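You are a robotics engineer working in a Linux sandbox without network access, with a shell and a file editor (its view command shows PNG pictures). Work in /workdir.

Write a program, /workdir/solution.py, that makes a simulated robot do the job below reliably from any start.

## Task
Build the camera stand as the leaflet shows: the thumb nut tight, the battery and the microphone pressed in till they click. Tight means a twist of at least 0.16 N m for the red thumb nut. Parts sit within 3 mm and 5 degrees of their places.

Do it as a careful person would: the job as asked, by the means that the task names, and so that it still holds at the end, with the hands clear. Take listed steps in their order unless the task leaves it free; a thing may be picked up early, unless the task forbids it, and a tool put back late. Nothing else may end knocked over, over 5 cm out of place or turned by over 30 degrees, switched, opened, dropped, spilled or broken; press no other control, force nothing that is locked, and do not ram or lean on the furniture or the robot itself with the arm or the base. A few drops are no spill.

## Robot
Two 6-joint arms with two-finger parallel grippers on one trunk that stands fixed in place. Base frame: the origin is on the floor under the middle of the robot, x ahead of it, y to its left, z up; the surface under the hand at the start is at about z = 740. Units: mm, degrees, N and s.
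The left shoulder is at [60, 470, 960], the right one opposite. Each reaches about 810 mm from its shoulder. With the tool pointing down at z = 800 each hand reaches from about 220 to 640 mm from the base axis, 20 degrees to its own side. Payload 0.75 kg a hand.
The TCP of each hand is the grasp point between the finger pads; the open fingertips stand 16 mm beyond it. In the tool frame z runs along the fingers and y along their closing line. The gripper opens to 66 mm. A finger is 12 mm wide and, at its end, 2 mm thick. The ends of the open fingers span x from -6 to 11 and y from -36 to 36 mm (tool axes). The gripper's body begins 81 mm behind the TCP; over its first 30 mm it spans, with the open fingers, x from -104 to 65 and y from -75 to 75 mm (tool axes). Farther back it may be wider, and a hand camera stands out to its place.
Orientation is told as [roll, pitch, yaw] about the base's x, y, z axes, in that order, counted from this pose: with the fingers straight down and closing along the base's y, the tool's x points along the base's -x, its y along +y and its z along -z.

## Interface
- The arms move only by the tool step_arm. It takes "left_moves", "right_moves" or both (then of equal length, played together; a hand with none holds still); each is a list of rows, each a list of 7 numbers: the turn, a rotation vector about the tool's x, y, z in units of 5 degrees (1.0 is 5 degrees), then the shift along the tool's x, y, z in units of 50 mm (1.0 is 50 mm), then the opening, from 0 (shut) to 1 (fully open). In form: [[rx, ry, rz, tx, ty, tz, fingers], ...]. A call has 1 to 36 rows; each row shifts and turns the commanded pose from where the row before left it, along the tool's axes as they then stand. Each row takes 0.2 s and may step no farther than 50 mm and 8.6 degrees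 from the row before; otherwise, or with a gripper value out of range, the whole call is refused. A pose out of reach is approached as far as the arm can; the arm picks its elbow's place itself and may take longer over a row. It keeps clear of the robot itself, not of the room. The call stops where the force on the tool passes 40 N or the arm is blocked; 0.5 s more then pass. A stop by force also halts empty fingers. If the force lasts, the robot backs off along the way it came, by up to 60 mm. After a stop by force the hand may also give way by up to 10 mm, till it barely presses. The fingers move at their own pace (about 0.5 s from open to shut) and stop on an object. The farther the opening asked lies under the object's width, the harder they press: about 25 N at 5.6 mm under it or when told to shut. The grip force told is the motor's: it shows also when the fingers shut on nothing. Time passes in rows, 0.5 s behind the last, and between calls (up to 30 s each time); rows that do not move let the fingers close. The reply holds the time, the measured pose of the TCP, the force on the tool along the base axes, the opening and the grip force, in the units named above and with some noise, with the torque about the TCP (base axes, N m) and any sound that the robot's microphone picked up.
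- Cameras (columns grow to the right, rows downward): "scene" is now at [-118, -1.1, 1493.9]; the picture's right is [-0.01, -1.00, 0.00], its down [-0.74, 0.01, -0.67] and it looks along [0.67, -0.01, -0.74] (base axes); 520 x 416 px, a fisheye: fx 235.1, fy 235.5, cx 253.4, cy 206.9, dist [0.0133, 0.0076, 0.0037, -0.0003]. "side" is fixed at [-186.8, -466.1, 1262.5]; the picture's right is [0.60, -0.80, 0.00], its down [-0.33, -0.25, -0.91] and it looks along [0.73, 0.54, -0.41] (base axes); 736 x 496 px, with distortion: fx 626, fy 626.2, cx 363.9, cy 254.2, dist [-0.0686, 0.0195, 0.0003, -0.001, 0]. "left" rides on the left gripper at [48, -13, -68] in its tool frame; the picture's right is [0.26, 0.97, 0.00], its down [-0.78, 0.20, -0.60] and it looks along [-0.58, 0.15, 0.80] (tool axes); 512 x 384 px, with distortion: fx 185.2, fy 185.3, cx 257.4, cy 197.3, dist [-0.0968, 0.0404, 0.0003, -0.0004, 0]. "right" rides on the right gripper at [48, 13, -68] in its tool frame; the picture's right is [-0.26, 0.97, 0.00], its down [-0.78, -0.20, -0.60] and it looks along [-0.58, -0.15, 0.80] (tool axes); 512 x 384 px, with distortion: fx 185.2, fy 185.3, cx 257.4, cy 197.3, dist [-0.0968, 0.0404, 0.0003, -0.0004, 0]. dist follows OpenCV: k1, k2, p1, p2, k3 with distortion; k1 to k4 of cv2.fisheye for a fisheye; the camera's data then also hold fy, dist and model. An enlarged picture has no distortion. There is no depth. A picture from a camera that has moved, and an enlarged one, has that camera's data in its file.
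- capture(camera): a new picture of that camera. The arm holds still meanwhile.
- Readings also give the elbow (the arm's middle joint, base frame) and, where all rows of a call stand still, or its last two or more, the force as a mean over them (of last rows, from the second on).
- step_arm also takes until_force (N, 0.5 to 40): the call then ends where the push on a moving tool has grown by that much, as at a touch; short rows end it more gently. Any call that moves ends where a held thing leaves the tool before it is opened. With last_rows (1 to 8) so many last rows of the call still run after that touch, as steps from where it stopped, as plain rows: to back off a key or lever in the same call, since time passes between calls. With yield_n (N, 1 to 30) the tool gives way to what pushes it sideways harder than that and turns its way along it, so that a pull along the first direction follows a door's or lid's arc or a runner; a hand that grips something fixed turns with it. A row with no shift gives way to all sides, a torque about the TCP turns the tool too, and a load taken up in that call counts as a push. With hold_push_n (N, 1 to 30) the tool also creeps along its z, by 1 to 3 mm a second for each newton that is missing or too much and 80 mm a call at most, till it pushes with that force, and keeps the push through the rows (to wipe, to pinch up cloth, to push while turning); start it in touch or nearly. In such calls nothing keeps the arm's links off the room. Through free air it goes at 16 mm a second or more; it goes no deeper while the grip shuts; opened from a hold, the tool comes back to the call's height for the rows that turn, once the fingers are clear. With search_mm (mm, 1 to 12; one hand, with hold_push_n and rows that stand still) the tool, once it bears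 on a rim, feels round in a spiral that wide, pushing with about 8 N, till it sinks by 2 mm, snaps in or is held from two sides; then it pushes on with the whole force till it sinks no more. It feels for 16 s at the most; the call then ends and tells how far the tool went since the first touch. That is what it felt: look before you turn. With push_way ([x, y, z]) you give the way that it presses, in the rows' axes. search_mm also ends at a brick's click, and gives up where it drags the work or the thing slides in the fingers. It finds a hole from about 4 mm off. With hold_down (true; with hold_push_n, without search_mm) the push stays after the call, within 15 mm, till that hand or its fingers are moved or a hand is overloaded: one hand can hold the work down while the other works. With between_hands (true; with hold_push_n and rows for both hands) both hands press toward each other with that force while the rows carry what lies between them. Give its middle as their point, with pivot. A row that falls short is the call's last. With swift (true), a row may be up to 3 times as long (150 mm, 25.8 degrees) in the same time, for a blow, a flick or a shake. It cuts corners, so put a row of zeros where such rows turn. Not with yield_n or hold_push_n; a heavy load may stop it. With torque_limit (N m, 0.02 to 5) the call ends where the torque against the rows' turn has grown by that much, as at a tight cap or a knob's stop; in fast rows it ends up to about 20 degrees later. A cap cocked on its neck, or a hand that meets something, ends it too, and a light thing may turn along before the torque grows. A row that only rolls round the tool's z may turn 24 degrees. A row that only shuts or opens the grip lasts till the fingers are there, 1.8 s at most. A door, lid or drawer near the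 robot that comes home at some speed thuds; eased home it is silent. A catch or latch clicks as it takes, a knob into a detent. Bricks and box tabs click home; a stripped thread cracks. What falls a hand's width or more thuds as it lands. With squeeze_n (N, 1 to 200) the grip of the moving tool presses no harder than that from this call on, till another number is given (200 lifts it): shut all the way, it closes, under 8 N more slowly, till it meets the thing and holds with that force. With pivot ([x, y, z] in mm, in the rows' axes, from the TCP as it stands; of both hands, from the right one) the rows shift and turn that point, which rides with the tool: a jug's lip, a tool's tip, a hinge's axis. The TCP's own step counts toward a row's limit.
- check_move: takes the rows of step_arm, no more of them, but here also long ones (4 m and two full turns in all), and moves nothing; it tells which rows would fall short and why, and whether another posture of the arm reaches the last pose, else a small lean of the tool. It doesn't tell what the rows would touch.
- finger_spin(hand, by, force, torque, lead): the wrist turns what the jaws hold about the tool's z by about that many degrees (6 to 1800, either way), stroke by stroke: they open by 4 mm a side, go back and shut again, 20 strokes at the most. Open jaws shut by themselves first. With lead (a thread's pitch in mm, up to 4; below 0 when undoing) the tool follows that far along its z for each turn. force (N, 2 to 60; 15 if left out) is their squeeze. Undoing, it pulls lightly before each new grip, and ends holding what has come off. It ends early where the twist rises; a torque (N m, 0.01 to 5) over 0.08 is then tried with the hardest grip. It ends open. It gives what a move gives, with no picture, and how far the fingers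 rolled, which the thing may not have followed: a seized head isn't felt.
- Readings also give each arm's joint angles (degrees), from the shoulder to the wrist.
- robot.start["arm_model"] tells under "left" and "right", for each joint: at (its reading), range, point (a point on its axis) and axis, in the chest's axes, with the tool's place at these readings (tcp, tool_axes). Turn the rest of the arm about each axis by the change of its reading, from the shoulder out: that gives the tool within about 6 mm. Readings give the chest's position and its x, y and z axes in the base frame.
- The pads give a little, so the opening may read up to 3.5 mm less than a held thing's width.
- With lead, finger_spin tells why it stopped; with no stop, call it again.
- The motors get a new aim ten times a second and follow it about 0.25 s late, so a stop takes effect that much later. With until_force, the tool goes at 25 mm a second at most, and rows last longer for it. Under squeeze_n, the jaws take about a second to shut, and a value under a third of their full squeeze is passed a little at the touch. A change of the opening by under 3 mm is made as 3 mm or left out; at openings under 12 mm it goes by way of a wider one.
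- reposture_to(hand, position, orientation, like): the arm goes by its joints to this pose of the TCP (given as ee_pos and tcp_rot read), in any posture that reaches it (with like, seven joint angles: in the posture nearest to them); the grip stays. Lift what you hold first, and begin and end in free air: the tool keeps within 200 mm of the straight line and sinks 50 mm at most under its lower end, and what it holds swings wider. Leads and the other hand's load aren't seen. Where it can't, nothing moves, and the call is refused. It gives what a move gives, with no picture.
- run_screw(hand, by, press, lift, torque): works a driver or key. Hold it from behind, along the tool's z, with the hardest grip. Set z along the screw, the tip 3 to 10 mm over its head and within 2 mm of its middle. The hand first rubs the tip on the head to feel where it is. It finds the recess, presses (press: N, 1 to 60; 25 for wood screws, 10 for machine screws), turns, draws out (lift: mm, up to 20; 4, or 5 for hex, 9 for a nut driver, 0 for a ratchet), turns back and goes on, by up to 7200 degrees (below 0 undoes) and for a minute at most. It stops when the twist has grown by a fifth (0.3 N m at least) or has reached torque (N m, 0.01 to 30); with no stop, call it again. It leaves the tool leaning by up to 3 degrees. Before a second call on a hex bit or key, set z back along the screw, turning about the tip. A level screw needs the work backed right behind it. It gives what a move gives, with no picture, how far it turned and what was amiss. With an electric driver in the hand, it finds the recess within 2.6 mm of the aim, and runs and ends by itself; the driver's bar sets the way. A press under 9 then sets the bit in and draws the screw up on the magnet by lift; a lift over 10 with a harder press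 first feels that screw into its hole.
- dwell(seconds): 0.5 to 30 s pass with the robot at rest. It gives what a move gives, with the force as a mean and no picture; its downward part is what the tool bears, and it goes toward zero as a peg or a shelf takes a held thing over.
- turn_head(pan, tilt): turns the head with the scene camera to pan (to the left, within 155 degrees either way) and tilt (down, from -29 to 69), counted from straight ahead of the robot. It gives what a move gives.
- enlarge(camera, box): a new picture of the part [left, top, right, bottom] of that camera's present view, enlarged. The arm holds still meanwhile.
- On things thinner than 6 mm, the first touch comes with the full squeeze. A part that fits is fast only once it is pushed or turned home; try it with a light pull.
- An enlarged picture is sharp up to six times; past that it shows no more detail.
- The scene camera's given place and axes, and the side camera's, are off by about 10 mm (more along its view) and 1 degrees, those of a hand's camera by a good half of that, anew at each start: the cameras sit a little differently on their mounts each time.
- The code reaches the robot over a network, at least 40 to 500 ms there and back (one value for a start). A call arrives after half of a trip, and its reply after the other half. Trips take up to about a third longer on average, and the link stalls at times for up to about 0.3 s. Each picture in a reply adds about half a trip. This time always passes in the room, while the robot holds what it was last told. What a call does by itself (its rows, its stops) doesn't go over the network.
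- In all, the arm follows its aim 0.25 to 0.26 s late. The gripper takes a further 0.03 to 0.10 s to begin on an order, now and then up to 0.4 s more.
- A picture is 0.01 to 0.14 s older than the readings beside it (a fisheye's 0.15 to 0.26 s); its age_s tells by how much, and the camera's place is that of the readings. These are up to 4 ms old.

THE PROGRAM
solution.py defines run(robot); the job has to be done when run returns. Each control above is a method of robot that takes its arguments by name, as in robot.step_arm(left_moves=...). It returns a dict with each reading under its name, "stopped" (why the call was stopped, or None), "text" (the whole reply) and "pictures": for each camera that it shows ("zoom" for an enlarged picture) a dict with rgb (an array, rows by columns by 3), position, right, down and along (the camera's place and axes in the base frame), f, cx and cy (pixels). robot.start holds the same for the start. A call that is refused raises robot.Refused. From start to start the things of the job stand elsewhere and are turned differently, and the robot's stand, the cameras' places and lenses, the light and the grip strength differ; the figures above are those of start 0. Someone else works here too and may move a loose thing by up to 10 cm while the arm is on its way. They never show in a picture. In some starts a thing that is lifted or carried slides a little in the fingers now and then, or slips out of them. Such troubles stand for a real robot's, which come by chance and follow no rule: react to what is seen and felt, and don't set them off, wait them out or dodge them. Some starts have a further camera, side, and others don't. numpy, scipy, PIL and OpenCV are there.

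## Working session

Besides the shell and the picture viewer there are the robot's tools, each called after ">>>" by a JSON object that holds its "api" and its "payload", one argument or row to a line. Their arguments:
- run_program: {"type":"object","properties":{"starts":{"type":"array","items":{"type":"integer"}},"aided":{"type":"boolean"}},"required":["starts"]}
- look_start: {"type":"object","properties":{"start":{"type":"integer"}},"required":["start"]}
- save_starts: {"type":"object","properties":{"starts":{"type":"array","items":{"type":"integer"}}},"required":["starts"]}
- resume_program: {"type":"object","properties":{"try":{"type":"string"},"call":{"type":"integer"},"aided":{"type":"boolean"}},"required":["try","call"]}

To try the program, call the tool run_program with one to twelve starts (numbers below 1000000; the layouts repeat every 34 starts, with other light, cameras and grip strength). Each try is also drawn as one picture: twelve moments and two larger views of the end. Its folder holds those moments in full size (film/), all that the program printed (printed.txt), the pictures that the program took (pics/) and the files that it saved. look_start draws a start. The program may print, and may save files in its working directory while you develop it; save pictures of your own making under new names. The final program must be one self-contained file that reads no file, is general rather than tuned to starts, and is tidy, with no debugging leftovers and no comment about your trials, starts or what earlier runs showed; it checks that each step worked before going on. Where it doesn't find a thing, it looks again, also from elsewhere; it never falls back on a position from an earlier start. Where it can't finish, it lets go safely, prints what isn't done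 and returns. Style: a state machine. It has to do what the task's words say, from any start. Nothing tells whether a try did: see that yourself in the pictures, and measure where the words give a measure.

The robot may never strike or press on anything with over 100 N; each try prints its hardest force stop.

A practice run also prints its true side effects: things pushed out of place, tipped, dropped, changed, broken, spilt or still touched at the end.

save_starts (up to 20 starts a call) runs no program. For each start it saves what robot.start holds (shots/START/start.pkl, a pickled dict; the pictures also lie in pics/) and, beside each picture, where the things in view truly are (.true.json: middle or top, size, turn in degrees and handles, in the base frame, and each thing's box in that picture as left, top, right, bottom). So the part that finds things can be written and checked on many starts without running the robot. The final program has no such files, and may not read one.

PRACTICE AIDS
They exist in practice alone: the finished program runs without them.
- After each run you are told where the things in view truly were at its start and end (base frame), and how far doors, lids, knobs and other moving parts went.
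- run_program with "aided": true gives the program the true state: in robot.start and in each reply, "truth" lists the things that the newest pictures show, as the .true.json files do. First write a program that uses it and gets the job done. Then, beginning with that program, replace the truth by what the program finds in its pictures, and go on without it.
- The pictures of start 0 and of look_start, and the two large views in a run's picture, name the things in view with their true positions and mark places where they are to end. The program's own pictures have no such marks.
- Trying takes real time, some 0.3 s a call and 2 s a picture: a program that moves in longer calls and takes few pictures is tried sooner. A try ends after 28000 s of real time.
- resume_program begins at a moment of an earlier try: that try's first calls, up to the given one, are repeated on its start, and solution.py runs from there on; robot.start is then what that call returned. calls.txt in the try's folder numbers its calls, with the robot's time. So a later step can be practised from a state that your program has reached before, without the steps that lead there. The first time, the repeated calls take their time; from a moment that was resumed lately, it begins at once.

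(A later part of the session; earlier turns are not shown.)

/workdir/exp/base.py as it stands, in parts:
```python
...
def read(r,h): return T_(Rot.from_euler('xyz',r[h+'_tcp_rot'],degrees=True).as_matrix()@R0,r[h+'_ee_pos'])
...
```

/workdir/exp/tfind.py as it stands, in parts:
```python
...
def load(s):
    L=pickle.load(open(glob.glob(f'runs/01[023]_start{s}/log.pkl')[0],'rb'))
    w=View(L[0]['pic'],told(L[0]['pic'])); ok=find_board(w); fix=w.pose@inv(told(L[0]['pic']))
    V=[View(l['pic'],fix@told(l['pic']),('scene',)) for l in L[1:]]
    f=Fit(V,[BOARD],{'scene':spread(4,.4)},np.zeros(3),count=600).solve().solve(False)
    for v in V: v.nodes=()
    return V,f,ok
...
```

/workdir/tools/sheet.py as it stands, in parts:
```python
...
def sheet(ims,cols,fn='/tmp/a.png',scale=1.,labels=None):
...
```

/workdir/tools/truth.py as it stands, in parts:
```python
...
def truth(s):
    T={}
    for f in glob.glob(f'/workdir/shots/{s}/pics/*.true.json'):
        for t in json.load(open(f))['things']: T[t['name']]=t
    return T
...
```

```bash
cd /workdir; cat exp/base.py; cat exp/e7.py; cat tools/sheet.py tools/truth.py tools/gm2.py; ls runs; ls start0/pics; ls pics
```

```text
import numpy as np, cv2, pickle, time
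from scipy.spatial.transform import Rotation as Rot
R0=np.diag([-1.,1,-1])
def T_(R=np.eye(3),p=(0,0,0)):
    T=np.eye(4);T[:3,:3]=R;T[:3,3]=p;return T
def rv(v): return Rot.from_rotvec(v).as_matrix()
def lg(R): return Rot.from_matrix(R).as_rotvec()
def Rx(a): return rv([np.radians(a),0,0])
def Ry(a): return rv([0,np.radians(a),0])
def Rz(a): return rv([0,0,np.radians(a)])
def read(r,h): return T_(Rot.from_euler('xyz',r[h+'_tcp_rot'],degrees=True).as_matrix()@R0,r[h+'_ee_pos'])
def pose(p,az=0,tilt=0,roll=0): return T_(Rz(az)@Ry(-tilt)@R0@Rz(roll),p)
def rows(A,B,g,step=40,ang=7):
    w=lg(A[:3,:3].T@B[:3,:3]); d=B[:3,3]-A[:3,3]
    n=int(max(1,np.ceil(np.linalg.norm(d)/step),np.ceil(np.degrees(np.linalg.norm(w))/ang)))
    out=[]
    for i in range(n):
        R=A[:3,:3]@rv(w*i/n)
        out.append([*map(float,np.degrees(w/n)/5),*map(float,R.T@d/n/50),g])
    return out
def err(A,B): return np.round(B[:3,3]-A[:3,3],1), np.round(np.degrees(lg(B[:3,:3]@A[:3,:3].T)),1)
class Bot:
    def __init__(s,robot):
        s.robot=robot; s.r=robot.start; s.cmd={h:read(s.r,h) for h in('left','right')}; s.g={'left':1.,'right':1.}; s.log=[]
    def go(s,h,T,g=None,step=40,ang=7,**k):
        if g is not None: s.g[h]=g
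        rr=rows(s.cmd[h],T,s.g[h],step,ang)
        for i in range(0,len(rr),36):
            s.r=s.robot.step_arm(**{h+'_moves':rr[i:i+36]},**k)
        s.cmd[h]=T
        print(h,'t',s.r['time_s'],'cmd',np.round(T[:3,3],1),'err',*err(T,read(s.r,h)),'F',s.r[h+'_force'],s.r[h+'_torque'],'w',s.r[h+'_width'],'q',s.r[h+'_joint angles'],s.r['stopped'],list(s.r['pictures']) if 'pictures' in s.r else None)
        return s.r
    def shot(s,cam,box=None,tag=''):
        r=s.robot.capture(camera=cam) if box is None else s.robot.enlarge(camera=cam,box=list(box))
        p=r['pictures'][cam if box is None else 'zoom']
        s.log.append(dict(cam=cam,box=box,tag=tag,pic=p,r={k:v for k,v in s.r.items() if k not in('pictures','arm_model')},rr={k:v for k,v in r.items() if k!='pictures'}))
        return p
    def save(s): pickle.dump(s.log,open('log.pkl','wb'))
SIDE={'left':-1.,'right':1.}
C_=np.array([[0,0,1.],[0,1,0],[-1,0,0]])
def shoulder(h): return np.array([60,-470*SIDE[h],960.])
def fk(h,q):
    s=SIDE[h]; q1,q2,q4,q5,q6,q7=q
    A=Rz(s*q1); p=shoulder(h)+A@Ry(q2-78.77)@[305.85,0,0]
    F=A@Ry(q2+q4-90); p=p+F@[300,0,0]
    R=F@Rx(s*q5)@Ry(q6)@Rx(s*q7)@C_
    return T_(R,p+199.72*R[:,2])
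def ik(h,T):
    s=SIDE[h]; W=T[:3,3]-199.72*T[:3,2]-shoulder(h)
    ph=np.arctan2(W[1],W[0]); r=np.hypot(W[0],W[1]); D2=r*r+W[2]**2
    c=(D2-305.85**2-300**2)/(2*305.85*300)
    if abs(c)>1: return None
    be=np.arccos(c); e1=np.arctan2(W[2],r)+np.arctan2(300*np.sin(be),305.85+300*c)
    F=rv([0,0,ph])@rv([0,be-e1,0]); M=F.T@T[:3,:3]@C_.T
    b=np.arccos(np.clip(M[0,0],-1,1)); a=np.arctan2(M[1,0],-M[2,0]); cc=np.arctan2(M[0,1],M[0,2])
    return np.array([s*np.degrees(ph),78.77-np.degrees(e1),np.degrees(be)+11.23,s*np.degrees(a),np.degrees(b),s*np.degrees(cc)])
def qread(r,h): return np.delete(np.array(r[h+'_joint angles']),2)
def camT(h):
    s=SIDE[h]; al=np.array([-0.578,-0.153*s,0.801]); ri=np.array([-0.256*s,0.967,0]); al/=np.linalg.norm(al); ri-=al*(ri@al); ri/=np.linalg.norm(ri)
    return T_(np.c_[ri,np.cross(al,ri),al],[48,13*s,-68])
def lookpose(h,P,d,az,tilt,roll,up=10):
    T=pose([0,0,0],az,tilt,roll); Tc=T@camT(h)
    ray=Tc[:3,:3]@[0,-np.sin(np.radians(up)),np.cos(np.radians(up))]
    T[:3,3]=np.array(P)-d*ray-Tc[:3,3]; return T
def okq(q): return q is not None and q[2]>25 and q[2]<165 and 20<q[4]<120 and abs(q[3])<100 and abs(q[5])<165 and -90<q[1]<65
def goq(b,h,T,g=None):
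    q0=ik(h,b.cmd[h]); q1=ik(h,T); n=int(np.abs(q1-q0).max()/3)+1; rr=[]
    if g is not None: b.g[h]=g
    A=b.cmd[h]
    for i in range(1,n+1):
        B=fk(h,q0+(q1-q0)*i/n); rr+=rows(A,B,b.g[h],48,8); A=B
    for i in range(0,len(rr),36): b.r=b.robot.step_arm(**{h+'_moves':rr[i:i+36]})
    b.cmd[h]=T
    if b.r['stopped']: print('STOP',b.r['stopped'])
    b.r=b.robot.dwell(seconds=1)
def boxat(h,P,Tt,half):
    c=np.linalg.inv(Tt@camT(h))@[*P,1]; u=257+185*c[0]/c[2]; v=197+185*c[1]/c[2]
    return [int(max(0,u-half)),int(max(0,v-half*.75)),int(min(512,u+half)),int(min(384,v+half*.75))]
def run(robot):
    b=Bot(robot); TR={t['name']:t for t in robot.start['truth']}
    R={}
    for h,s in(('left',1),('right',-1)):
        q0=ik(h,b.cmd[h]); q1=ik(h,pose([250,580*s,1030],30*s)); A=b.cmd[h]; rr=[]
        for i in range(1,25):
            B=fk(h,q0+(q1-q0)*i/24); rr+=rows(A,B,1.,49,8.5); A=B
        R[h+'_moves']=rr; b.cmd[h]=A
    b.r=robot.step_arm(**R); b.r=robot.turn_head(pan=0,tilt=45)
    p=b.shot('scene',(100,50,420,370),'wide'); c=np.array(TR['project board']['centre'],float); c[2]=750
    for dy in(320,0,-320):
        P=np.array([c+[x,dy+y,z] for x in(-240,250) for y in(-175,175) for z in(0,30)])-p['position']
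        X=P@np.c_[p['right'],p['down'],p['along']]; r=np.hypot(X[:,0],X[:,1]); uv=X[:,:2]*(np.arctan2(r,X[:,2])/r)[:,None]*236+[253,207]
        b.shot('scene',[int(a) for a in(*uv.min(0),*uv.max(0))],'tile')
    b.save()
import cv2,numpy as np
def sheet(ims,cols,fn='/tmp/a.png',scale=1.,labels=None):
    out=[]
    H=max(i.shape[0] for i in ims);W=max(i.shape[1] for i in ims)
    for k,im in enumerate(ims):
        c=np.zeros((H,W,3),np.uint8); c[:im.shape[0],:im.shape[1]]=im[...,::-1]
        if scale!=1: c=cv2.resize(c,None,fx=scale,fy=scale,interpolation=cv2.INTER_AREA if scale<1 else cv2.INTER_CUBIC)
        if labels: cv2.putText(c,str(labels[k]),(4,16),0,0.55,(0,255,255),2)
        out.append(c)
    while len(out)%cols: out.append(out[0]*0)
    cv2.imwrite(fn,np.vstack([np.hstack(out[i:i+cols]) for i in range(0,len(out),cols)]))
import json,glob,sys
def truth(s):
    T={}
    for f in glob.glob(f'/workdir/shots/{s}/pics/*.true.json'):
        for t in json.load(open(f))['things']: T[t['name']]=t
    return T
if __name__=='__main__':
    names=['project board','steel foot','square column','black arm','steel counterweight','ring light','blue camera','orange battery','red thumb nut','microphone']
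    for n in names:
        print(n)
        for s in range(34):
            t=truth(s).get(n)
            print('  ',s, None if t is None else (t['centre'],t['size'],t['yaw'],t['tilt'],t['foot_top_z']))
    print(set(k for s in range(34) for k in truth(s)))
G0=dict(t_z=16,t_x0=-3,t_x1=8,t_i=0,t_o=2,m_z=-20,a_x0=-15,a_x1=20,b_x0=-15,b_x1=20,a_i0=3,a_i1=3,b_o0=14,b_o1=14,t_dz=0)
def fingers(G,w):
    m=Mesh(); g=G
    for s in(1,-1):
        lo=np.array([[g['b_x1'],g['b_o1'],g['m_z']],[g['b_x0'],g['b_o0'],g['m_z']],[g['a_x0'],g['a_i0'],g['m_z']],[g['a_x1'],g['a_i1'],g['m_z']]],float)
        hi=np.array([[g['t_x1'],g['t_o'],g['t_z']],[g['t_x0'],g['t_o'],g['t_z']+g['t_dz']],[g['t_x0'],g['t_i'],g['t_z']+g['t_dz']],[g['t_x1'],g['t_i'],g['t_z']]],float)
        m.loft(2,*[((r+[0,w/2,0])*[1,s,1])[::s] for r in(lo,hi)])
    k=m.ends[:,:,2].max(1)>0; m.ends,m.sides,m.sharp=m.ends[k],m.sides[k],m.sharp[k]&False
    return m
003_start0
004_start0
005_start0
006_start3
007_start0
007_start4
008_start0
009_start1
009_start7
010_start0
010_start1
010_start10
010_start11
010_start2
010_start3
010_start4
010_start5
010_start6
010_start7
010_start8
010_start9
011_start0
012_start12
012_start13
012_start14
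012_start16
012_start17
012_start18
012_start20
012_start22
012_start23
012_start24
012_start26
012_start27
000_left.json
000_left.png
000_right.json
000_right.png
000_scene.json
000_scene.png
000_side.json
000_side.png
```

View /workdir/start0/pics/000_scene.png

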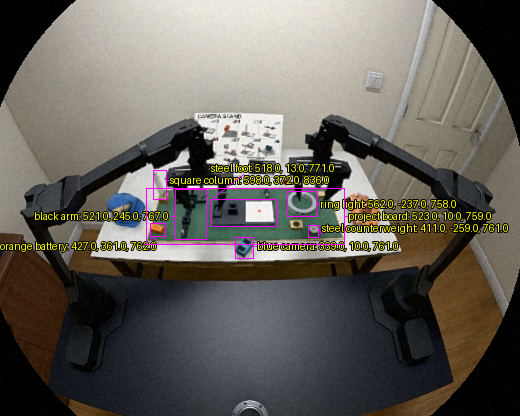

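View /workdir/start0/pics/000_side.png

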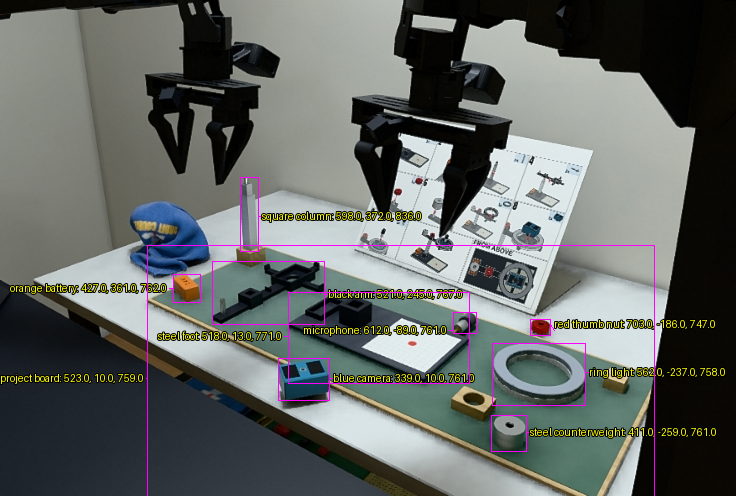

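```bash
cd /workdir; python3 exp/tfind.py 0 2 5 8
```

```text
 0 True 0.85 1.2s | bat 0.83 e2 t91/0 2s | col 0.72 e0 t0/0 0s | arm 0.73 e1 t0/0 10s | thu 0.76 e1 t2/0 0s | cou 0.91 e384!! t99/0 4s | rin 0.91 e1 t0/0 0s | cam 0.51 e1 t1/0 1s | mic 0.65 e8 t47/90 7s |
 2 True 0.85 1.0s | bat 0.83 e2 t3/0 2s | col 0.70 e0 t0/0 0s | arm 0.68 e2 t0/0 9s | thu 0.64 e1 t2/0 0s | cou 0.77 e509!! t92/19 3s | rin 0.85 e7 t5/6 0s | cam 0.59 e1 t54/54 1s | mic 0.61 e3 t100/101 7s |
 5 True 0.87 1.0s | bat 0.74 e3 t90/0 2s | col 0.74 e0 t0/0 0s | arm 0.75 e2 t0/0 7s | thu 0.83 e2 t6/0 0s | cou 0.80 e516!! t105/18 3s | rin 0.84 e8 t6/7 1s | cam 0.54 e12!! t2/0 1s | mic 0.59 e450!! t41/48 7s |
 8 True 0.87 0.8s | bat 0.86 e1 t93/0 2s | col 0.72 e0 t0/0 0s | arm 0.74 e1 t0/0 6s | thu 0.36 e467!! t92/0 0s | cou 0.80 e4 t12/21 3s | rin 0.98 e1 t0/0 0s | cam 0.70 e2 t0/0 1s | mic 0.65 e2 t93/90 7s |
```

View /tmp/a.png

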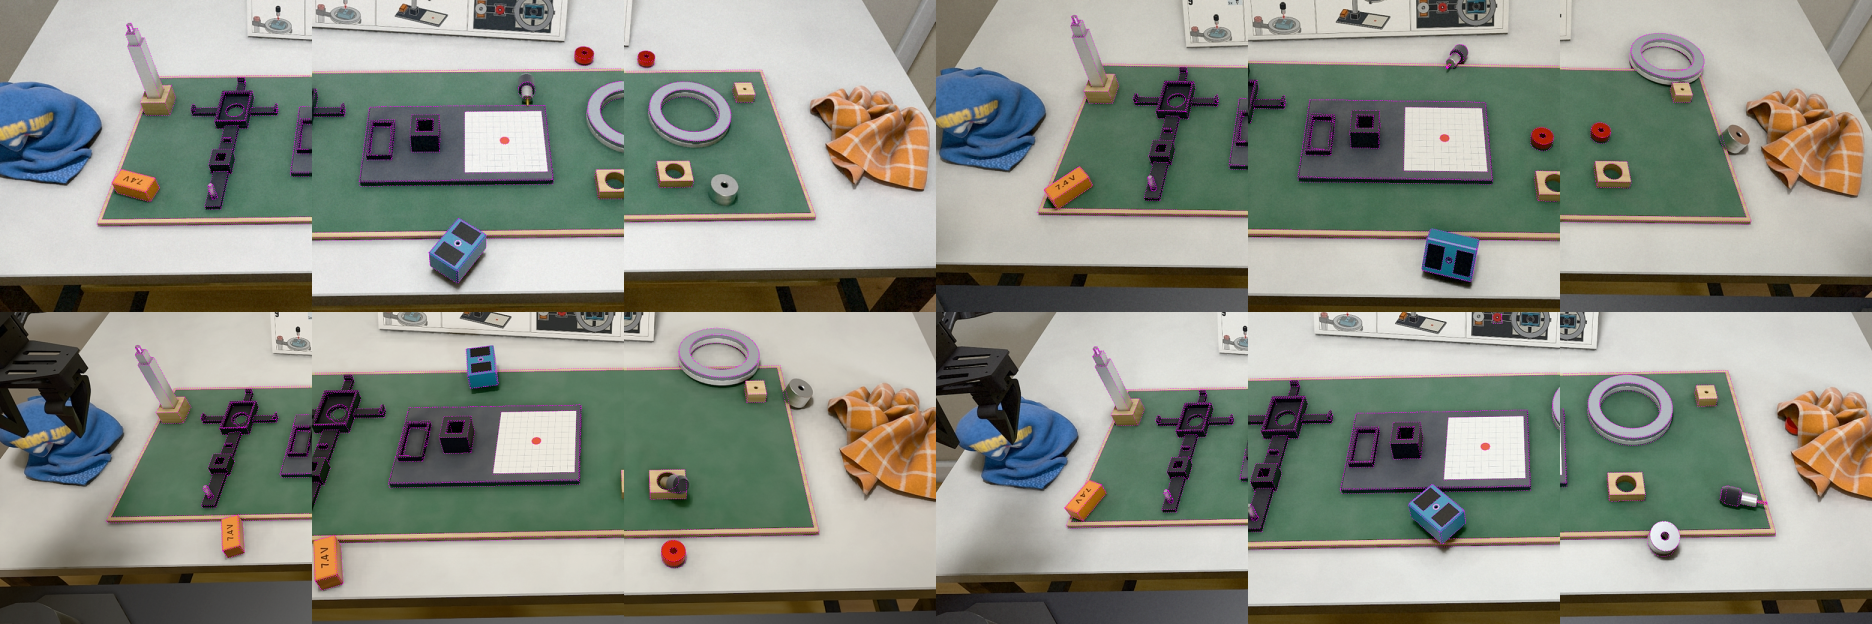

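```bash
cd /workdir; cat > /tmp/t.py <<'E'
exec(open('/workdir/tools/dev.py').read())
print(sorted(set(k for s in range(34) for k in truth(s))))
for s in range(34):
    T=truth(s); B=np.array(T['project board']['centre'])
    o=f'{s:2d} B{B[0]:.0f},{B[1]:.0f} '
    for n,k in (('orange battery','bat'),('black arm','arm'),('red thumb nut','nut'),('steel counterweight','cw'),('ring light','ring'),('blue camera','cam'),('microphone','mic')):
        t=T.get(n)
        o+=f'{k} ' + ('-' if t is None else f"{t['centre'][0]-B[0]:.0f},{t['centre'][1]-B[1]:.0f}" + (f"/{t['tilt']}" if t['tilt']>2 else ''))+' '
    print(o)
E
python3 /tmp/t.py
```

```text
['black arm', 'blue camera', 'leaflet', 'microphone', 'orange battery', 'project board', 'red thumb nut', 'ring light', 'square column', 'steel counterweight', 'steel foot']
 0 B523,10 bat -96,351 arm -2,235 nut 180,-196 cw -112,-269 ring 39,-247 cam -184,0 mic 89,-99/90 
 1 B523,110 bat -1,445 arm -2,235 nut -178,-367 cw -167,-433 ring 109,-345 cam 129,52 mic -104,-297/90 
 2 B473,10 bat -118,356 arm -2,235 nut -2,-198 cw -11,-407/19 ring 170,-338/6 cam -179,-66/54 mic 154,-83/101 
 3 B473,110 bat -123,349 arm -2,235 nut -121,-314 cw 54,-420 ring 62,-225 cam -204,-216/90 mic 184,-319/90 
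 4 B473,10 bat 158,449 arm -2,235 nut 176,-300 cw 99,-438 ring -17,-279 cam -185,-86 mic 144,-53/90 
 5 B473,160 bat -185,180 arm -2,235 nut -177,-208 cw 81,-408/18 ring 166,-298/7 cam 128,27 mic -88,-209/48 
 6 B523,-40 bat 7,353 arm -2,235 nut -166,-41 cw -115,-405/21 ring 62,-225 cam -146,-255 mic -105,-338/90 
 7 B523,10 bat 188,312 arm -100,305 nut -175,-349 cw -145,-287 ring 68,-207 cam -180,34 mic 105,-374/90 
 8 B473,110 bat -113,371 arm -2,235 nut 31,-472 cw -160,-246/21 ring 62,-225 cam -125,-5 mic -105,-360/90 
 9 B523,110 bat -174,83/23 arm -2,235 nut -124,-93 cw 3,-412/15 ring 62,-225 cam 25,-340 mic 197,-377/90 
10 B473,60 bat -117,98 arm -2,235 nut -107,11 cw -182,-341 ring 62,-225 cam -114,-319 mic -127,-253/90 
11 B473,110 bat -7,414/12 arm -72,251 nut 222,-302 cw 26,-372 ring 62,-225 cam -143,-449/90 mic -132,-132/90 
12 B473,110 bat 190,283 arm -59,249 nut 39,-434 cw -73,-389 ring 62,-225 cam -173,-311 mic 252,-323/90 
13 B473,60 bat -10,374 arm -86,256 nut -120,-200 cw 39,-472 ring 25,-237 cam -127,-13 mic 198,-401/90 
14 B523,10 bat -124,355 arm -2,235 nut -47,-394 cw -73,-331 ring 89,-222 cam -172,-139 mic 155,-420/90 
15 B523,60 bat -186,156 arm -2,235 nut -180,-51 cw 67,-435 ring 8,-296 cam 173,-389 mic -191,-295/90 
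16 B523,60 bat -155,77/20 arm -2,235 nut -148,-180 cw -49,-262 ring 101,-252 cam -167,-32 mic -138,-335/90 
17 B523,60 bat 6,384 arm -2,235 nut 37,-456 cw -145,-124 ring 69,-233 cam -41,-422 mic 131,-348/90 
18 B523,10 bat -118,134 arm -47,249 nut -173,-249 cw 201,-333 ring 52,-234 cam -177,-87 mic 16,-434/90 
19 B473,-40 bat 192,356 arm -2,235 nut -185,-85 cw -184,-277 ring 62,-225 cam 116,-49 mic -174,-209/90 
20 B523,160 bat 135,401/19 arm -109,364 nut 48,-447 cw -24,-180 ring 109,-230 cam -125,-120 mic -158,-281/99 
21 B473,-40 bat 132,353 arm -117,299 nut -191,-173 cw -73,-274 ring 94,-240 cam 127,-50 mic 107,-118/90 
22 B473,60 bat -182,153/90 arm -87,390 nut -168,-19 cw 96,-409/17 ring 51,-216 cam -179,-294 mic -41,-365/90 
23 B523,60 bat 200,332 arm -83,460/3 nut -28,-426 cw 40,-475 ring 180,-346/6 cam -131,-307 mic 116,-45/90 
24 B473,-40 bat -158,90/17 arm -55,326 nut -45,-295 cw -135,-186 ring 69,-256 cam -201,-47/90 mic 19,-429/90 
25 B473,110 bat -134,104 arm -105,350 nut -104,-294 cw -19,-448 ring 62,-225 cam -179,-10 mic 124,-368/90 
26 B473,160 bat 134,363 arm -49,362 nut 129,-379 cw -184,-192 ring 62,-225 cam 22,-356 mic 14,-437/90 
27 B473,110 bat 113,461 arm -126,367 nut 29,-377 cw -180,-182 ring 62,-225 cam -173,6 mic -123,-242/90 
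28 B473,160 bat -41,388 arm -2,235 nut -132,-365 cw 59,-392 ring 70,-243 cam -181,59 mic -169,-316/90 
29 B473,60 bat 144,366 arm -2,235 nut -165,-179 cw -76,-403/24 ring 89,-208 cam 62,-432 mic -181,-365/90 
30 B473,110 bat 133,114 arm -125,328 nut -71,-277 cw -162,-223/19 ring 62,-225 cam 24,-340 mic 170,-324/90 
31 B423,10 bat 154,350/18 arm -2,235 nut -54,-341 cw -109,-452 ring 62,-225 cam 175,-367 mic -114,-206/90 
32 B473,60 bat -179,352/90 arm -2,235 nut -181,-227 cw 153,-396/24 ring 62,-225 cam -108,-367 mic -55,-253/90 
33 B573,110 bat -134,386 arm -2,235 nut -176,-284 cw -148,-132 ring 110,-222 cam 27,-345 mic -56,-401/90 
```

```bash
cd /workdir; cat > /tmp/t.py <<'E'
exec(open('/workdir/tools/dev.py').read())
for s in range(34):
    T=truth(s); B=np.array(T['project board']['centre']); t=T.get('leaflet')
    if t: print(s,B,t['centre'],t['size'],t['yaw'],t['tilt'])
import glob
ims=[];lab=[]
for d in sorted(glob.glob('runs/01[02]_start*')):
    L=pickle.load(open(d+'/log.pkl','rb')); ims.append(L[0]['pic']['rgb'][150:380,80:440]); lab.append(d.split('start')[1])
sheet(ims,6,labels=lab,scale=.9)
E
python3 /tmp/t.py
```

```text
8 [473. 110. 759.] [802.0, 124.0, 873.0] [420.0, 193.0, 265.0] -96.0 0
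11 [473. 110. 759.] [788.0, 65.0, 873.0] [420.0, 193.0, 265.0] -86.0 0
28 [473. 160. 759.] [780.0, 113.0, 873.0] [420.0, 193.0, 265.0] -100.0 0
```

View /tmp/a.png

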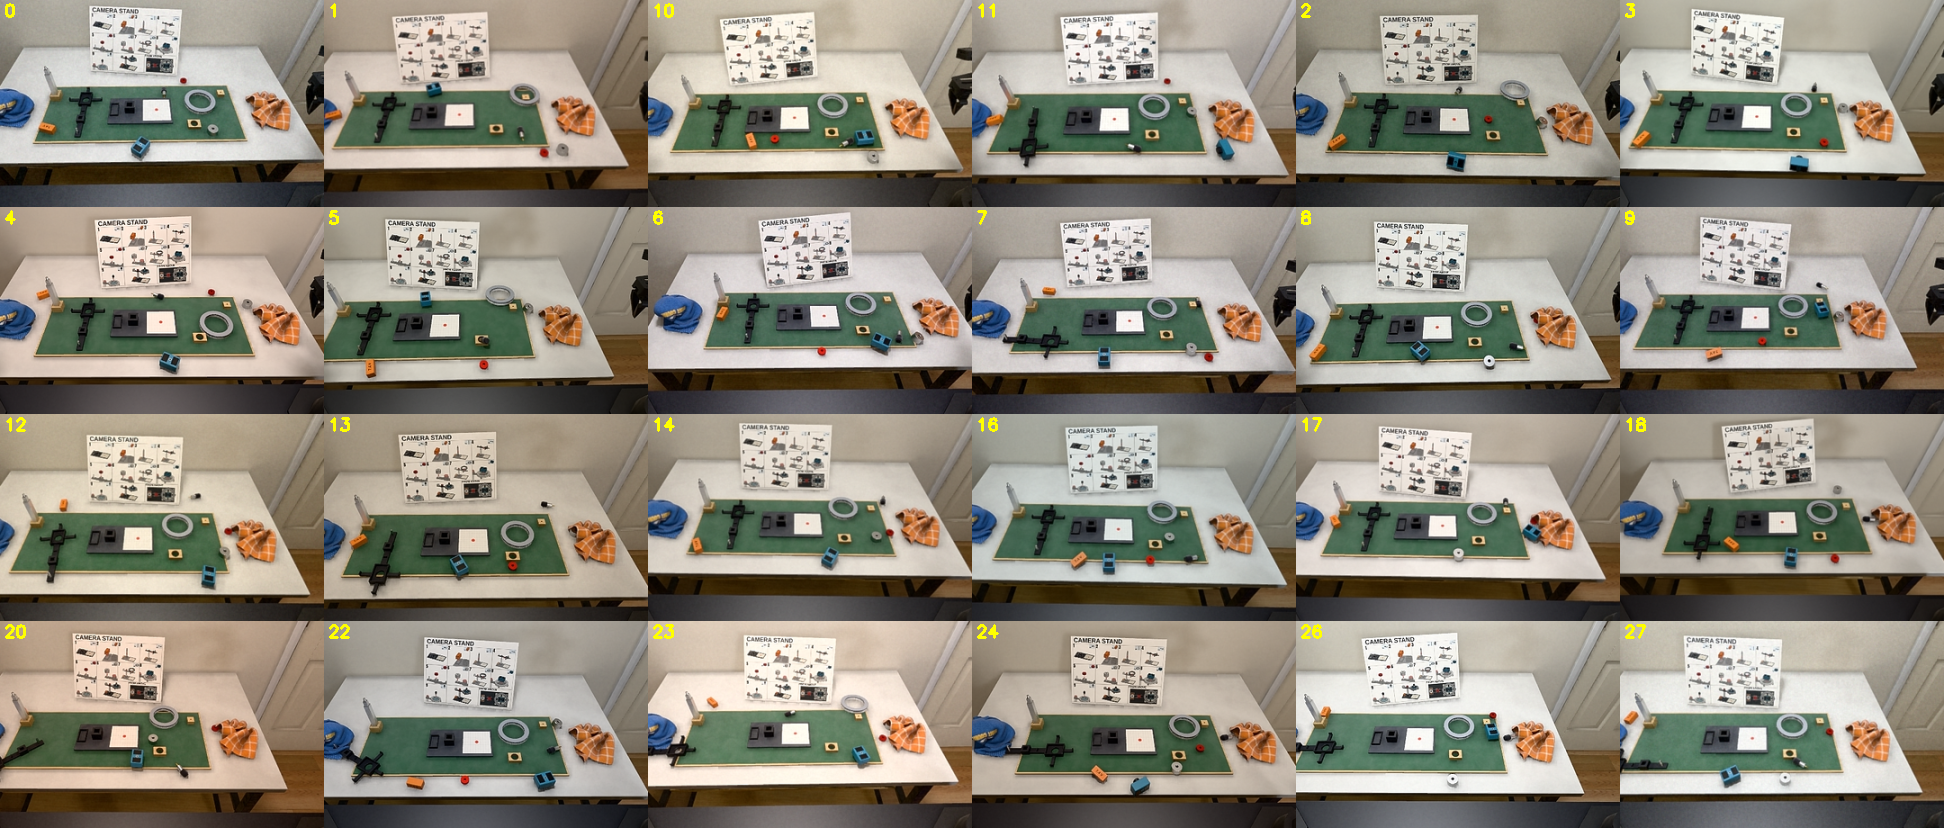

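```bash
cd /workdir; cat exp/an5.py exp/an5b.py; cat exp/e5.py; cat tools/gm.py; python3 -c "
import pickle
for d in ('005_start0','006_start3','008_start0'):
    L=pickle.load(open('runs/'+d+'/log.pkl','rb')); print(d,[(l['cam'][0],l['box'],l['r'][l['cam']+'_width'] if l['cam']!='scene' else 0) for l in L][:14],len(L))
print(L[0]['r']['text']); print({k:v for k,v in L[0]['pic'].items() if k!='rgb'})
"
```

```text
exec(open('exp/an4.py').read().split('for s in')[0])
D=pickle.load(open('runs/008_start0/log.pkl','rb')); q0=D[0]['q']; h='left'
for d in D:
    qr=ik(h,read(d['r'],h)); w=np.r_[d['r'][h+'_force'],d['r'][h+'_torque']]
    print('%-6s'%d['tag'],'%5.2f'%(d['q']-q0)[0],'e',d['q']-qr,'tau',jac(h,qr).T@w,'dp',(read(d['r'],h)-fk(h,d['q']))[:3,3].round(1))
exec(open('exp/an4.py').read().split('for s in')[0])
exec(open('tools/dev.py').read()); exec(open('tools/pm.py').read())
P=pickle.load(open('exp/ba1.pkl','rb'))[0]; M=models(P)
D=[d for d in pickle.load(open('runs/008_start0/log.pkl','rb')) if 'pic' in d]; h='left'
TR=truth(0); board=Body(M['project board'],shift(523,10,740)); arm=Body(M['black arm'],truepose(TR['black arm'],'black arm'),fitted=False)
corr=np.eye(4); out=[]
for k,d in enumerate(D):
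    T=read(d['r'],h); C=told(d['pic'])
    v=View(d['pic'],corr@C,('cam',)); v.cover(roughfingers(66),corr@T,6)
    f=Fit([v],[board,arm],{'cam':spread(10,3) if k==0 else spread(3,1)},C[:3,3],count=900).solve(); f.solve(False)
    if k==0: corr=v.pose@inv(C); sheet([overlay(v,[board])],1); mount=inv(T)@C
    Tt=inv(corr)@v.pose@inv(mount)
    print(d['tag'],'%.2f'%f.matched()[0],'pic-vs-read',twist_between(T@mount,C,C[:3,3]),'true-read',twist_between(T,Tt,T[:3,3]),'dq',ik(h,Tt)-ik(h,T))
def run(robot):
    b=Bot(robot); rng=np.random.default_rng(1); D=[]
    TR={t['name']:t for t in robot.start['truth']}
    def mv(h,qs,tag,hold=0,g=1.):
        rr=[];A=b.cmd[h]
        for q in qs:
            B=fk(h,q); rr+=rows(A,B,g,48,8); A=B
        b.r=r=robot.step_arm(**{h+'_moves':rr+[[0,0,0,0,0,0,g]]*hold}); b.cmd[h]=A
        D.append(dict(h=h,q=qs[-1],r={k:v for k,v in r.items() if k not in('pictures','truth')},tag=tag)); return r
    h='left'; c=TR['steel foot']['centre']
    P=pose([c[0]-30,c[1]+60,860],-42,25)
    e=Rot.from_matrix(P[:3,:3]@R0).as_euler('xyz',degrees=True)
    b.r=robot.reposture_to(hand=h,position=list(map(float,P[:3,3])),orientation=list(map(float,e))); b.cmd[h]=P
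    print(b.r['text'][:900])
    q=ik(h,P); print(q)
    mv(h,[q],'sync')
    seq=list(np.arange(0.2,1.7,0.2))+list(np.arange(1.4,-1.7,-0.2))+list(np.arange(-1.4,0.1,0.2))
    for k,a in enumerate(seq):
        mv(h,[q+a],'ramp')
        if k%2==0: D[-1]['pic']=b.shot(h,(0,0,512,384))
    mv(h,[q+2],'creep'); mv(h,[q+1],'creep');mv(h,[q],'creep')
    for t in(1,4,10):
        r=robot.dwell(seconds=t); D.append(dict(h=h,q=q,r={k:v for k,v in r.items() if k not in('pictures','truth')},tag='dwell'))
    for i in range(8):
        qq=q+rng.uniform(-2,2,6); amp=np.array([.5,1.1,.9,.8,1.2,.8])
        mv(h,[qq,qq]+[qq+amp*f for f in(1,1,-.85,-.85,.7,.7,-.55,-.55,.4,.4,-.25,-.25,0)],'dither')
        D[-1]['pic']=b.shot(h,(0,0,512,384))
    for i in range(8):
        qq=q+rng.uniform(-3,3,6); q0=ik(h,b.cmd[h])
        mv(h,[q0+(qq-q0)*t for t in(.3,.6,.8,.9,.96,1)],'slow')
    pickle.dump(D,open('log.pkl','wb'))
G0=dict(t_z=16,t_x0=-4,t_x1=8,t_i=0,t_o=2,m_z=-36,m_x0=-18,m_x1=23,m_i=4,m_o=20)
def fingers(G,w):
    m=Mesh()
    for s in(1,-1):
        def r(x0,x1,i,o,z): return rect((x1-x0)/2,(o-i)/2,z,(x0+x1)/2,s*(w/2+(i+o)/2))
        m.loft(2,r(*[G['m_'+k] for k in('x0','x1','i','o','z')]),r(*[G['t_'+k] for k in('x0','x1','i','o','z')]))
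    return m
def body(w):
    m=Mesh()
    for s in(1,-1):
        def r(x0,x1,i,o,z): return rect((x1-x0)/2,(o-i)/2,z,(x0+x1)/2,s*(w/2+(i+o)/2))
        m.loft(2,r(-18,20,6,26,-81),r(-24,29,6,27,-50),r(-18,23,4,20,-36))
    m.box(2,-26,30,-75,75,-105,-78).box(2,-34,20,-18,18,-150,-105).box(2,-106,-34,-22,22,-148,-102).box(2,30,68,-26,0,-92,-64)
    return m
005_start0 [('l', None, 66.0), ('l', None, 66.0), ('l', None, 66.0), ('l', None, 66.0), ('l', None, 66.0), ('l', None, 66.0), ('l', None, 66.0), ('l', None, 66.0), ('l', None, 66.0), ('l', None, 66.0), ('l', None, 66.0), ('l', None, 66.0), ('l', None, 66.0), ('l', None, 66.0)] 72Traceback (most recent call last):
  File "<string>", line 4, in <module>
    L=pickle.load(open('runs/'+d+'/log.pkl','rb')); print(d,[(l['cam'][0],l['box'],l['r'][l['cam']+'_width'] if l['cam']!='scene' else 0) for l in L][:14],len(L))
                                                                                   ~~~~~~^^^^^^^^^^^^^^^^^^^
KeyError: 'side_width'
```

```bash
cd /workdir; python3 -c "
import pickle
for d in ('005_start0','006_start3'):
    L=pickle.load(open('runs/'+d+'/log.pkl','rb')); print(d,' '.join(f\"{i}:{l['cam'][0]}{'' if l['box'] is None else list(l['box'])}{l['r'].get(l['cam']+'_width','')}\" for i,l in enumerate(L))[:1500])
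print(L[0]['r']['text']); print({k:v for k,v in L[0]['pic'].items() if k!='rgb'})
L=pickle.load(open('runs/008_start0/log.pkl','rb')); print(L[0]['r'].keys()); print(L[0]['r']['text'])
"; ls runs/011_start0; head -30 runs/011_start0/calls.txt | cut -c1-200
```

```text
005_start0 0:l66.0 1:l66.0 2:l66.0 3:l66.0 4:l66.0 5:l66.0 6:l66.0 7:l66.0 8:l66.0 9:l66.0 10:l66.0 11:l66.0 12:l66.0 13:l66.0 14:l66.0 15:l[169, 99, 344, 229]66.0 16:l66.0 17:l[169, 99, 344, 229]66.0 18:l66.0 19:l[169, 99, 344, 229]66.0 20:l66.0 21:l[173, 101, 340, 226]66.0 22:l66.0 23:l[159, 91, 354, 237]66.0 24:l66.0 25:l[159, 91, 354, 237]66.0 26:l66.0 27:l[159, 91, 354, 237]66.0 28:l66.0 29:l[175, 103, 338, 225]66.0 30:l66.0 31:l[175, 103, 338, 225]66.0 32:l66.0 33:l[175, 103, 338, 225]66.0 34:l66.0 35:l[189, 113, 324, 215]66.0 36:l66.0 37:l[189, 113, 324, 215]66.0 38:l66.0 39:l[201, 122, 312, 206]66.0 40:r66.0 41:r[159, 91, 354, 237]66.0 42:r66.0 43:r[204, 124, 309, 204]66.0 44:r66.0 45:r[210, 129, 303, 199]66.0 46:r66.0 47:r[191, 115, 322, 213]66.0 48:r66.0 49:r[197, 119, 316, 209]66.0 50:r66.0 51:r[206, 126, 307, 202]66.0 52:r66.0 53:r[215, 133, 298, 195]66.0 54:r66.0 55:r[187, 112, 326, 216]66.0 56:r66.0 57:r66.0 58:r66.0 59:r66.0 60:r66.0 61:r66.0 62:r66.0 63:r66.0 64:r66.0 65:r66.0 66:r66.0 67:r66.0 68:r66.0 69:r40.0 70:r19.9 71:r0.0
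006_start3 0:s 1:s[166, 162, 540, 423] 2:s[141, 172, 315, 294] 3:l[0, 0, 512, 384]40.0 4:s[246, 135, 536, 338] 5:s[137, 189, 235, 258] 6:l[0, 0, 512, 384]40.0 7:s[246, 135, 536, 338] 8:s[137, 189, 235, 258] 9:l[0, 0, 512, 384]40.0 10:s[246, 135, 536, 338] 11:s[137, 189, 235, 258] 12:l[0, 0, 512, 384]40.0 13:s[246, 135, 536, 338] 14:s[137, 189, 235, 258] 15:l[0, 0, 512, 384]40.0 16:s[246, 135, 536, 338] 17:s[137, 189, 235, 258] 18:l[0, 0, 512, 384]40.0 19:s[246, 135, 536, 338] 20:s[137, 189, 235, 258] 21:r[0, 0, 512, 384]65.9 22:r[189, 113, 324, 215]65.9 23:r[0, 0, 512, 384]65.9 24:r[189, 113, 324, 215]65.9 25:r[0, 0, 512, 384]65.9 26:r[189, 113, 324, 215]65.9 27:r[0, 0, 512, 384]65.9 28:r[189, 113, 324, 215]65.9 29:r[0, 0, 512, 384]65.9 30:r[189, 113, 324, 215]65.9 31:r[0, 0, 512, 384]65.9 32:r[189, 113, 324, 215]65.9 33:r[0, 0, 512, 384]65.9 34:r[189, 113, 324, 215]65.9 35:r[0, 0, 512, 384]65.9 36:r[189, 113, 324, 215]65.9 37:r[0, 0, 512, 384]65.9 38:r[189, 113, 324, 215]65.9 39:r[0, 0, 512, 384]65.9 40:r[189, 113, 324, 215]65.9 41:r[156, 110, 356, 260]65.9 42:r[156, 110, 356, 260]40.0 43:r[156, 110, 356, 260]20.0 44:r[156, 110, 356, 260]0.0
time_s: 0.0
left_ee_pos: [323.3, 141.6, 1003.6]
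left_tcp_rot: [0.7, 0.6, -0.3]
left_force: [0.2, 0.2, -0.9]
left_torque: [0.02, -0.03, -0.01]
left_width: 65.9
left_finger_force: 0.0
left_joint angles: [51.2, 13.2, 0.0, 83.6, 0.1, 84.2, 50.9]
left_elbow: [139.0, 371.8, 1238.9]
right_ee_pos: [371.2, -190.6, 1028.2]
right_tcp_rot: [-0.7, 0.7, 0.2]
right_force: [0.4, 0.0, -0.3]
right_torque: [0.0, -0.03, -0.04]
right_width: 65.9
right_finger_force: 0.1
right_joint angles: [41.9, 12.2, 0.0, 80.1, 0.0, 88.6, 41.7]
right_elbow: [150.9, -389.0, 1240.8]
chest position: [0.0, -0.1, 960.1]
chest axes: [[1.0, 0.0, 0.0], [0.0, 1.0, 0.0], [0.0, 0.0, 1.0]]
head pan, tilt: [26.4, 65.5]
{'position': array([-115.1,   -0. , 1498.3]), 'right': array([-9.e-04, -1.e+00,  0.e+00]), 'down': array([-7.076e-01,  7.000e-04, -7.066e-01]), 'along': array([ 7.066e-01, -6.000e-04, -7.076e-01]), 'f': 235.1, 'cx': 253.4, 'cy': 206.9, 'fy': 235.5, 'dist': array([ 0.0133,  0.0076,  0.0037, -0.0003]), 'model': 'fisheye', 'age_s': 0.182}
dict_keys(['stopped', 'text', 'time_s', 'left_ee_pos', 'left_tcp_rot', 'left_force', 'left_mean force', 'left_torque', 'left_width', 'left_finger_force', 'left_joint angles', 'left_elbow', 'right_ee_pos', 'right_tcp_rot', 'right_force', 'right_mean force', 'right_torque', 'right_width', 'right_finger_force', 'right_joint angles', 'right_elbow', "left joints allow a turn about the tool's z of", 'chest position', 'chest axes', 'head pan, tilt'])
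time_s: 3.1
left_ee_pos: [486.1, 75.0, 854.0]
left_tcp_rot: [0.0, -24.2, -41.9]
left_force: [-1.4, 0.9, 2.3]
left_mean force: [-1.37, 1.44, 1.95]
left_torque: [-0.01, -0.03, -0.03]
left_width: 66.0
left_finger_force: 0.1
left_joint angles: [43.0, 36.9, 0.0, 78.3, -0.7, 40.7, 1.5]
left_elbow: [227.0, 315.3, 1164.0]
right_ee_pos: [306.9, -175.0, 1059.5]
right_tcp_rot: [-0.5, 0.5, 0.2]
right_force: [0.6, 0.6, 1.7]
right_mean force: [-0.37, -0.11, 0.38]
right_torque: [-0.11, 0.0, 0.02]
right_width: 66.0
right_finger_force: 0.0
right_joint angles: [50.0, 5.4, 0.0, 83.5, 0.1, 91.9, 49.8]
right_elbow: [116.0, -402.9, 1253.0]
left joints allow a turn about the tool's z of: [170.0, -170.0]
chest position: [0.1, -0.0, 960.0]
chest axes: [[1.0, 0.0, 0.0], [0.0, 1.0, 0.0], [0.0, 0.0, 1.0]]
head pan, tilt: [-0.7, 47.8]
calls.txt
film
film.png
log.pkl
pics
printed.txt
solution.py
1 4.8 s step_arm
2 6.6 s dwell
3 9.4 s step_arm
4 11.3 s dwell
5 13.2 s step_arm
6 14.9 s step_arm
7 16.3 s step_arm
8 17.6 s step_arm
9 18.8 s step_arm
10 19.1 s enlarge
11 19.7 s enlarge
12 21.3 s step_arm
13 24.9 s step_arm
14 26.8 s dwell
15 32.7 s step_arm
16 34.5 s dwell
17 37.2 s step_arm
18 39.0 s dwell
19 40.9 s step_arm
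20 42.6 s step_arm
21 44.0 s step_arm
22 45.2 s step_arm
23 46.5 s step_arm
24 46.8 s enlarge
25 47.4 s enlarge
26 49.0 s step_arm
27 52.4 s step_arm
28 54.4 s dwell
```

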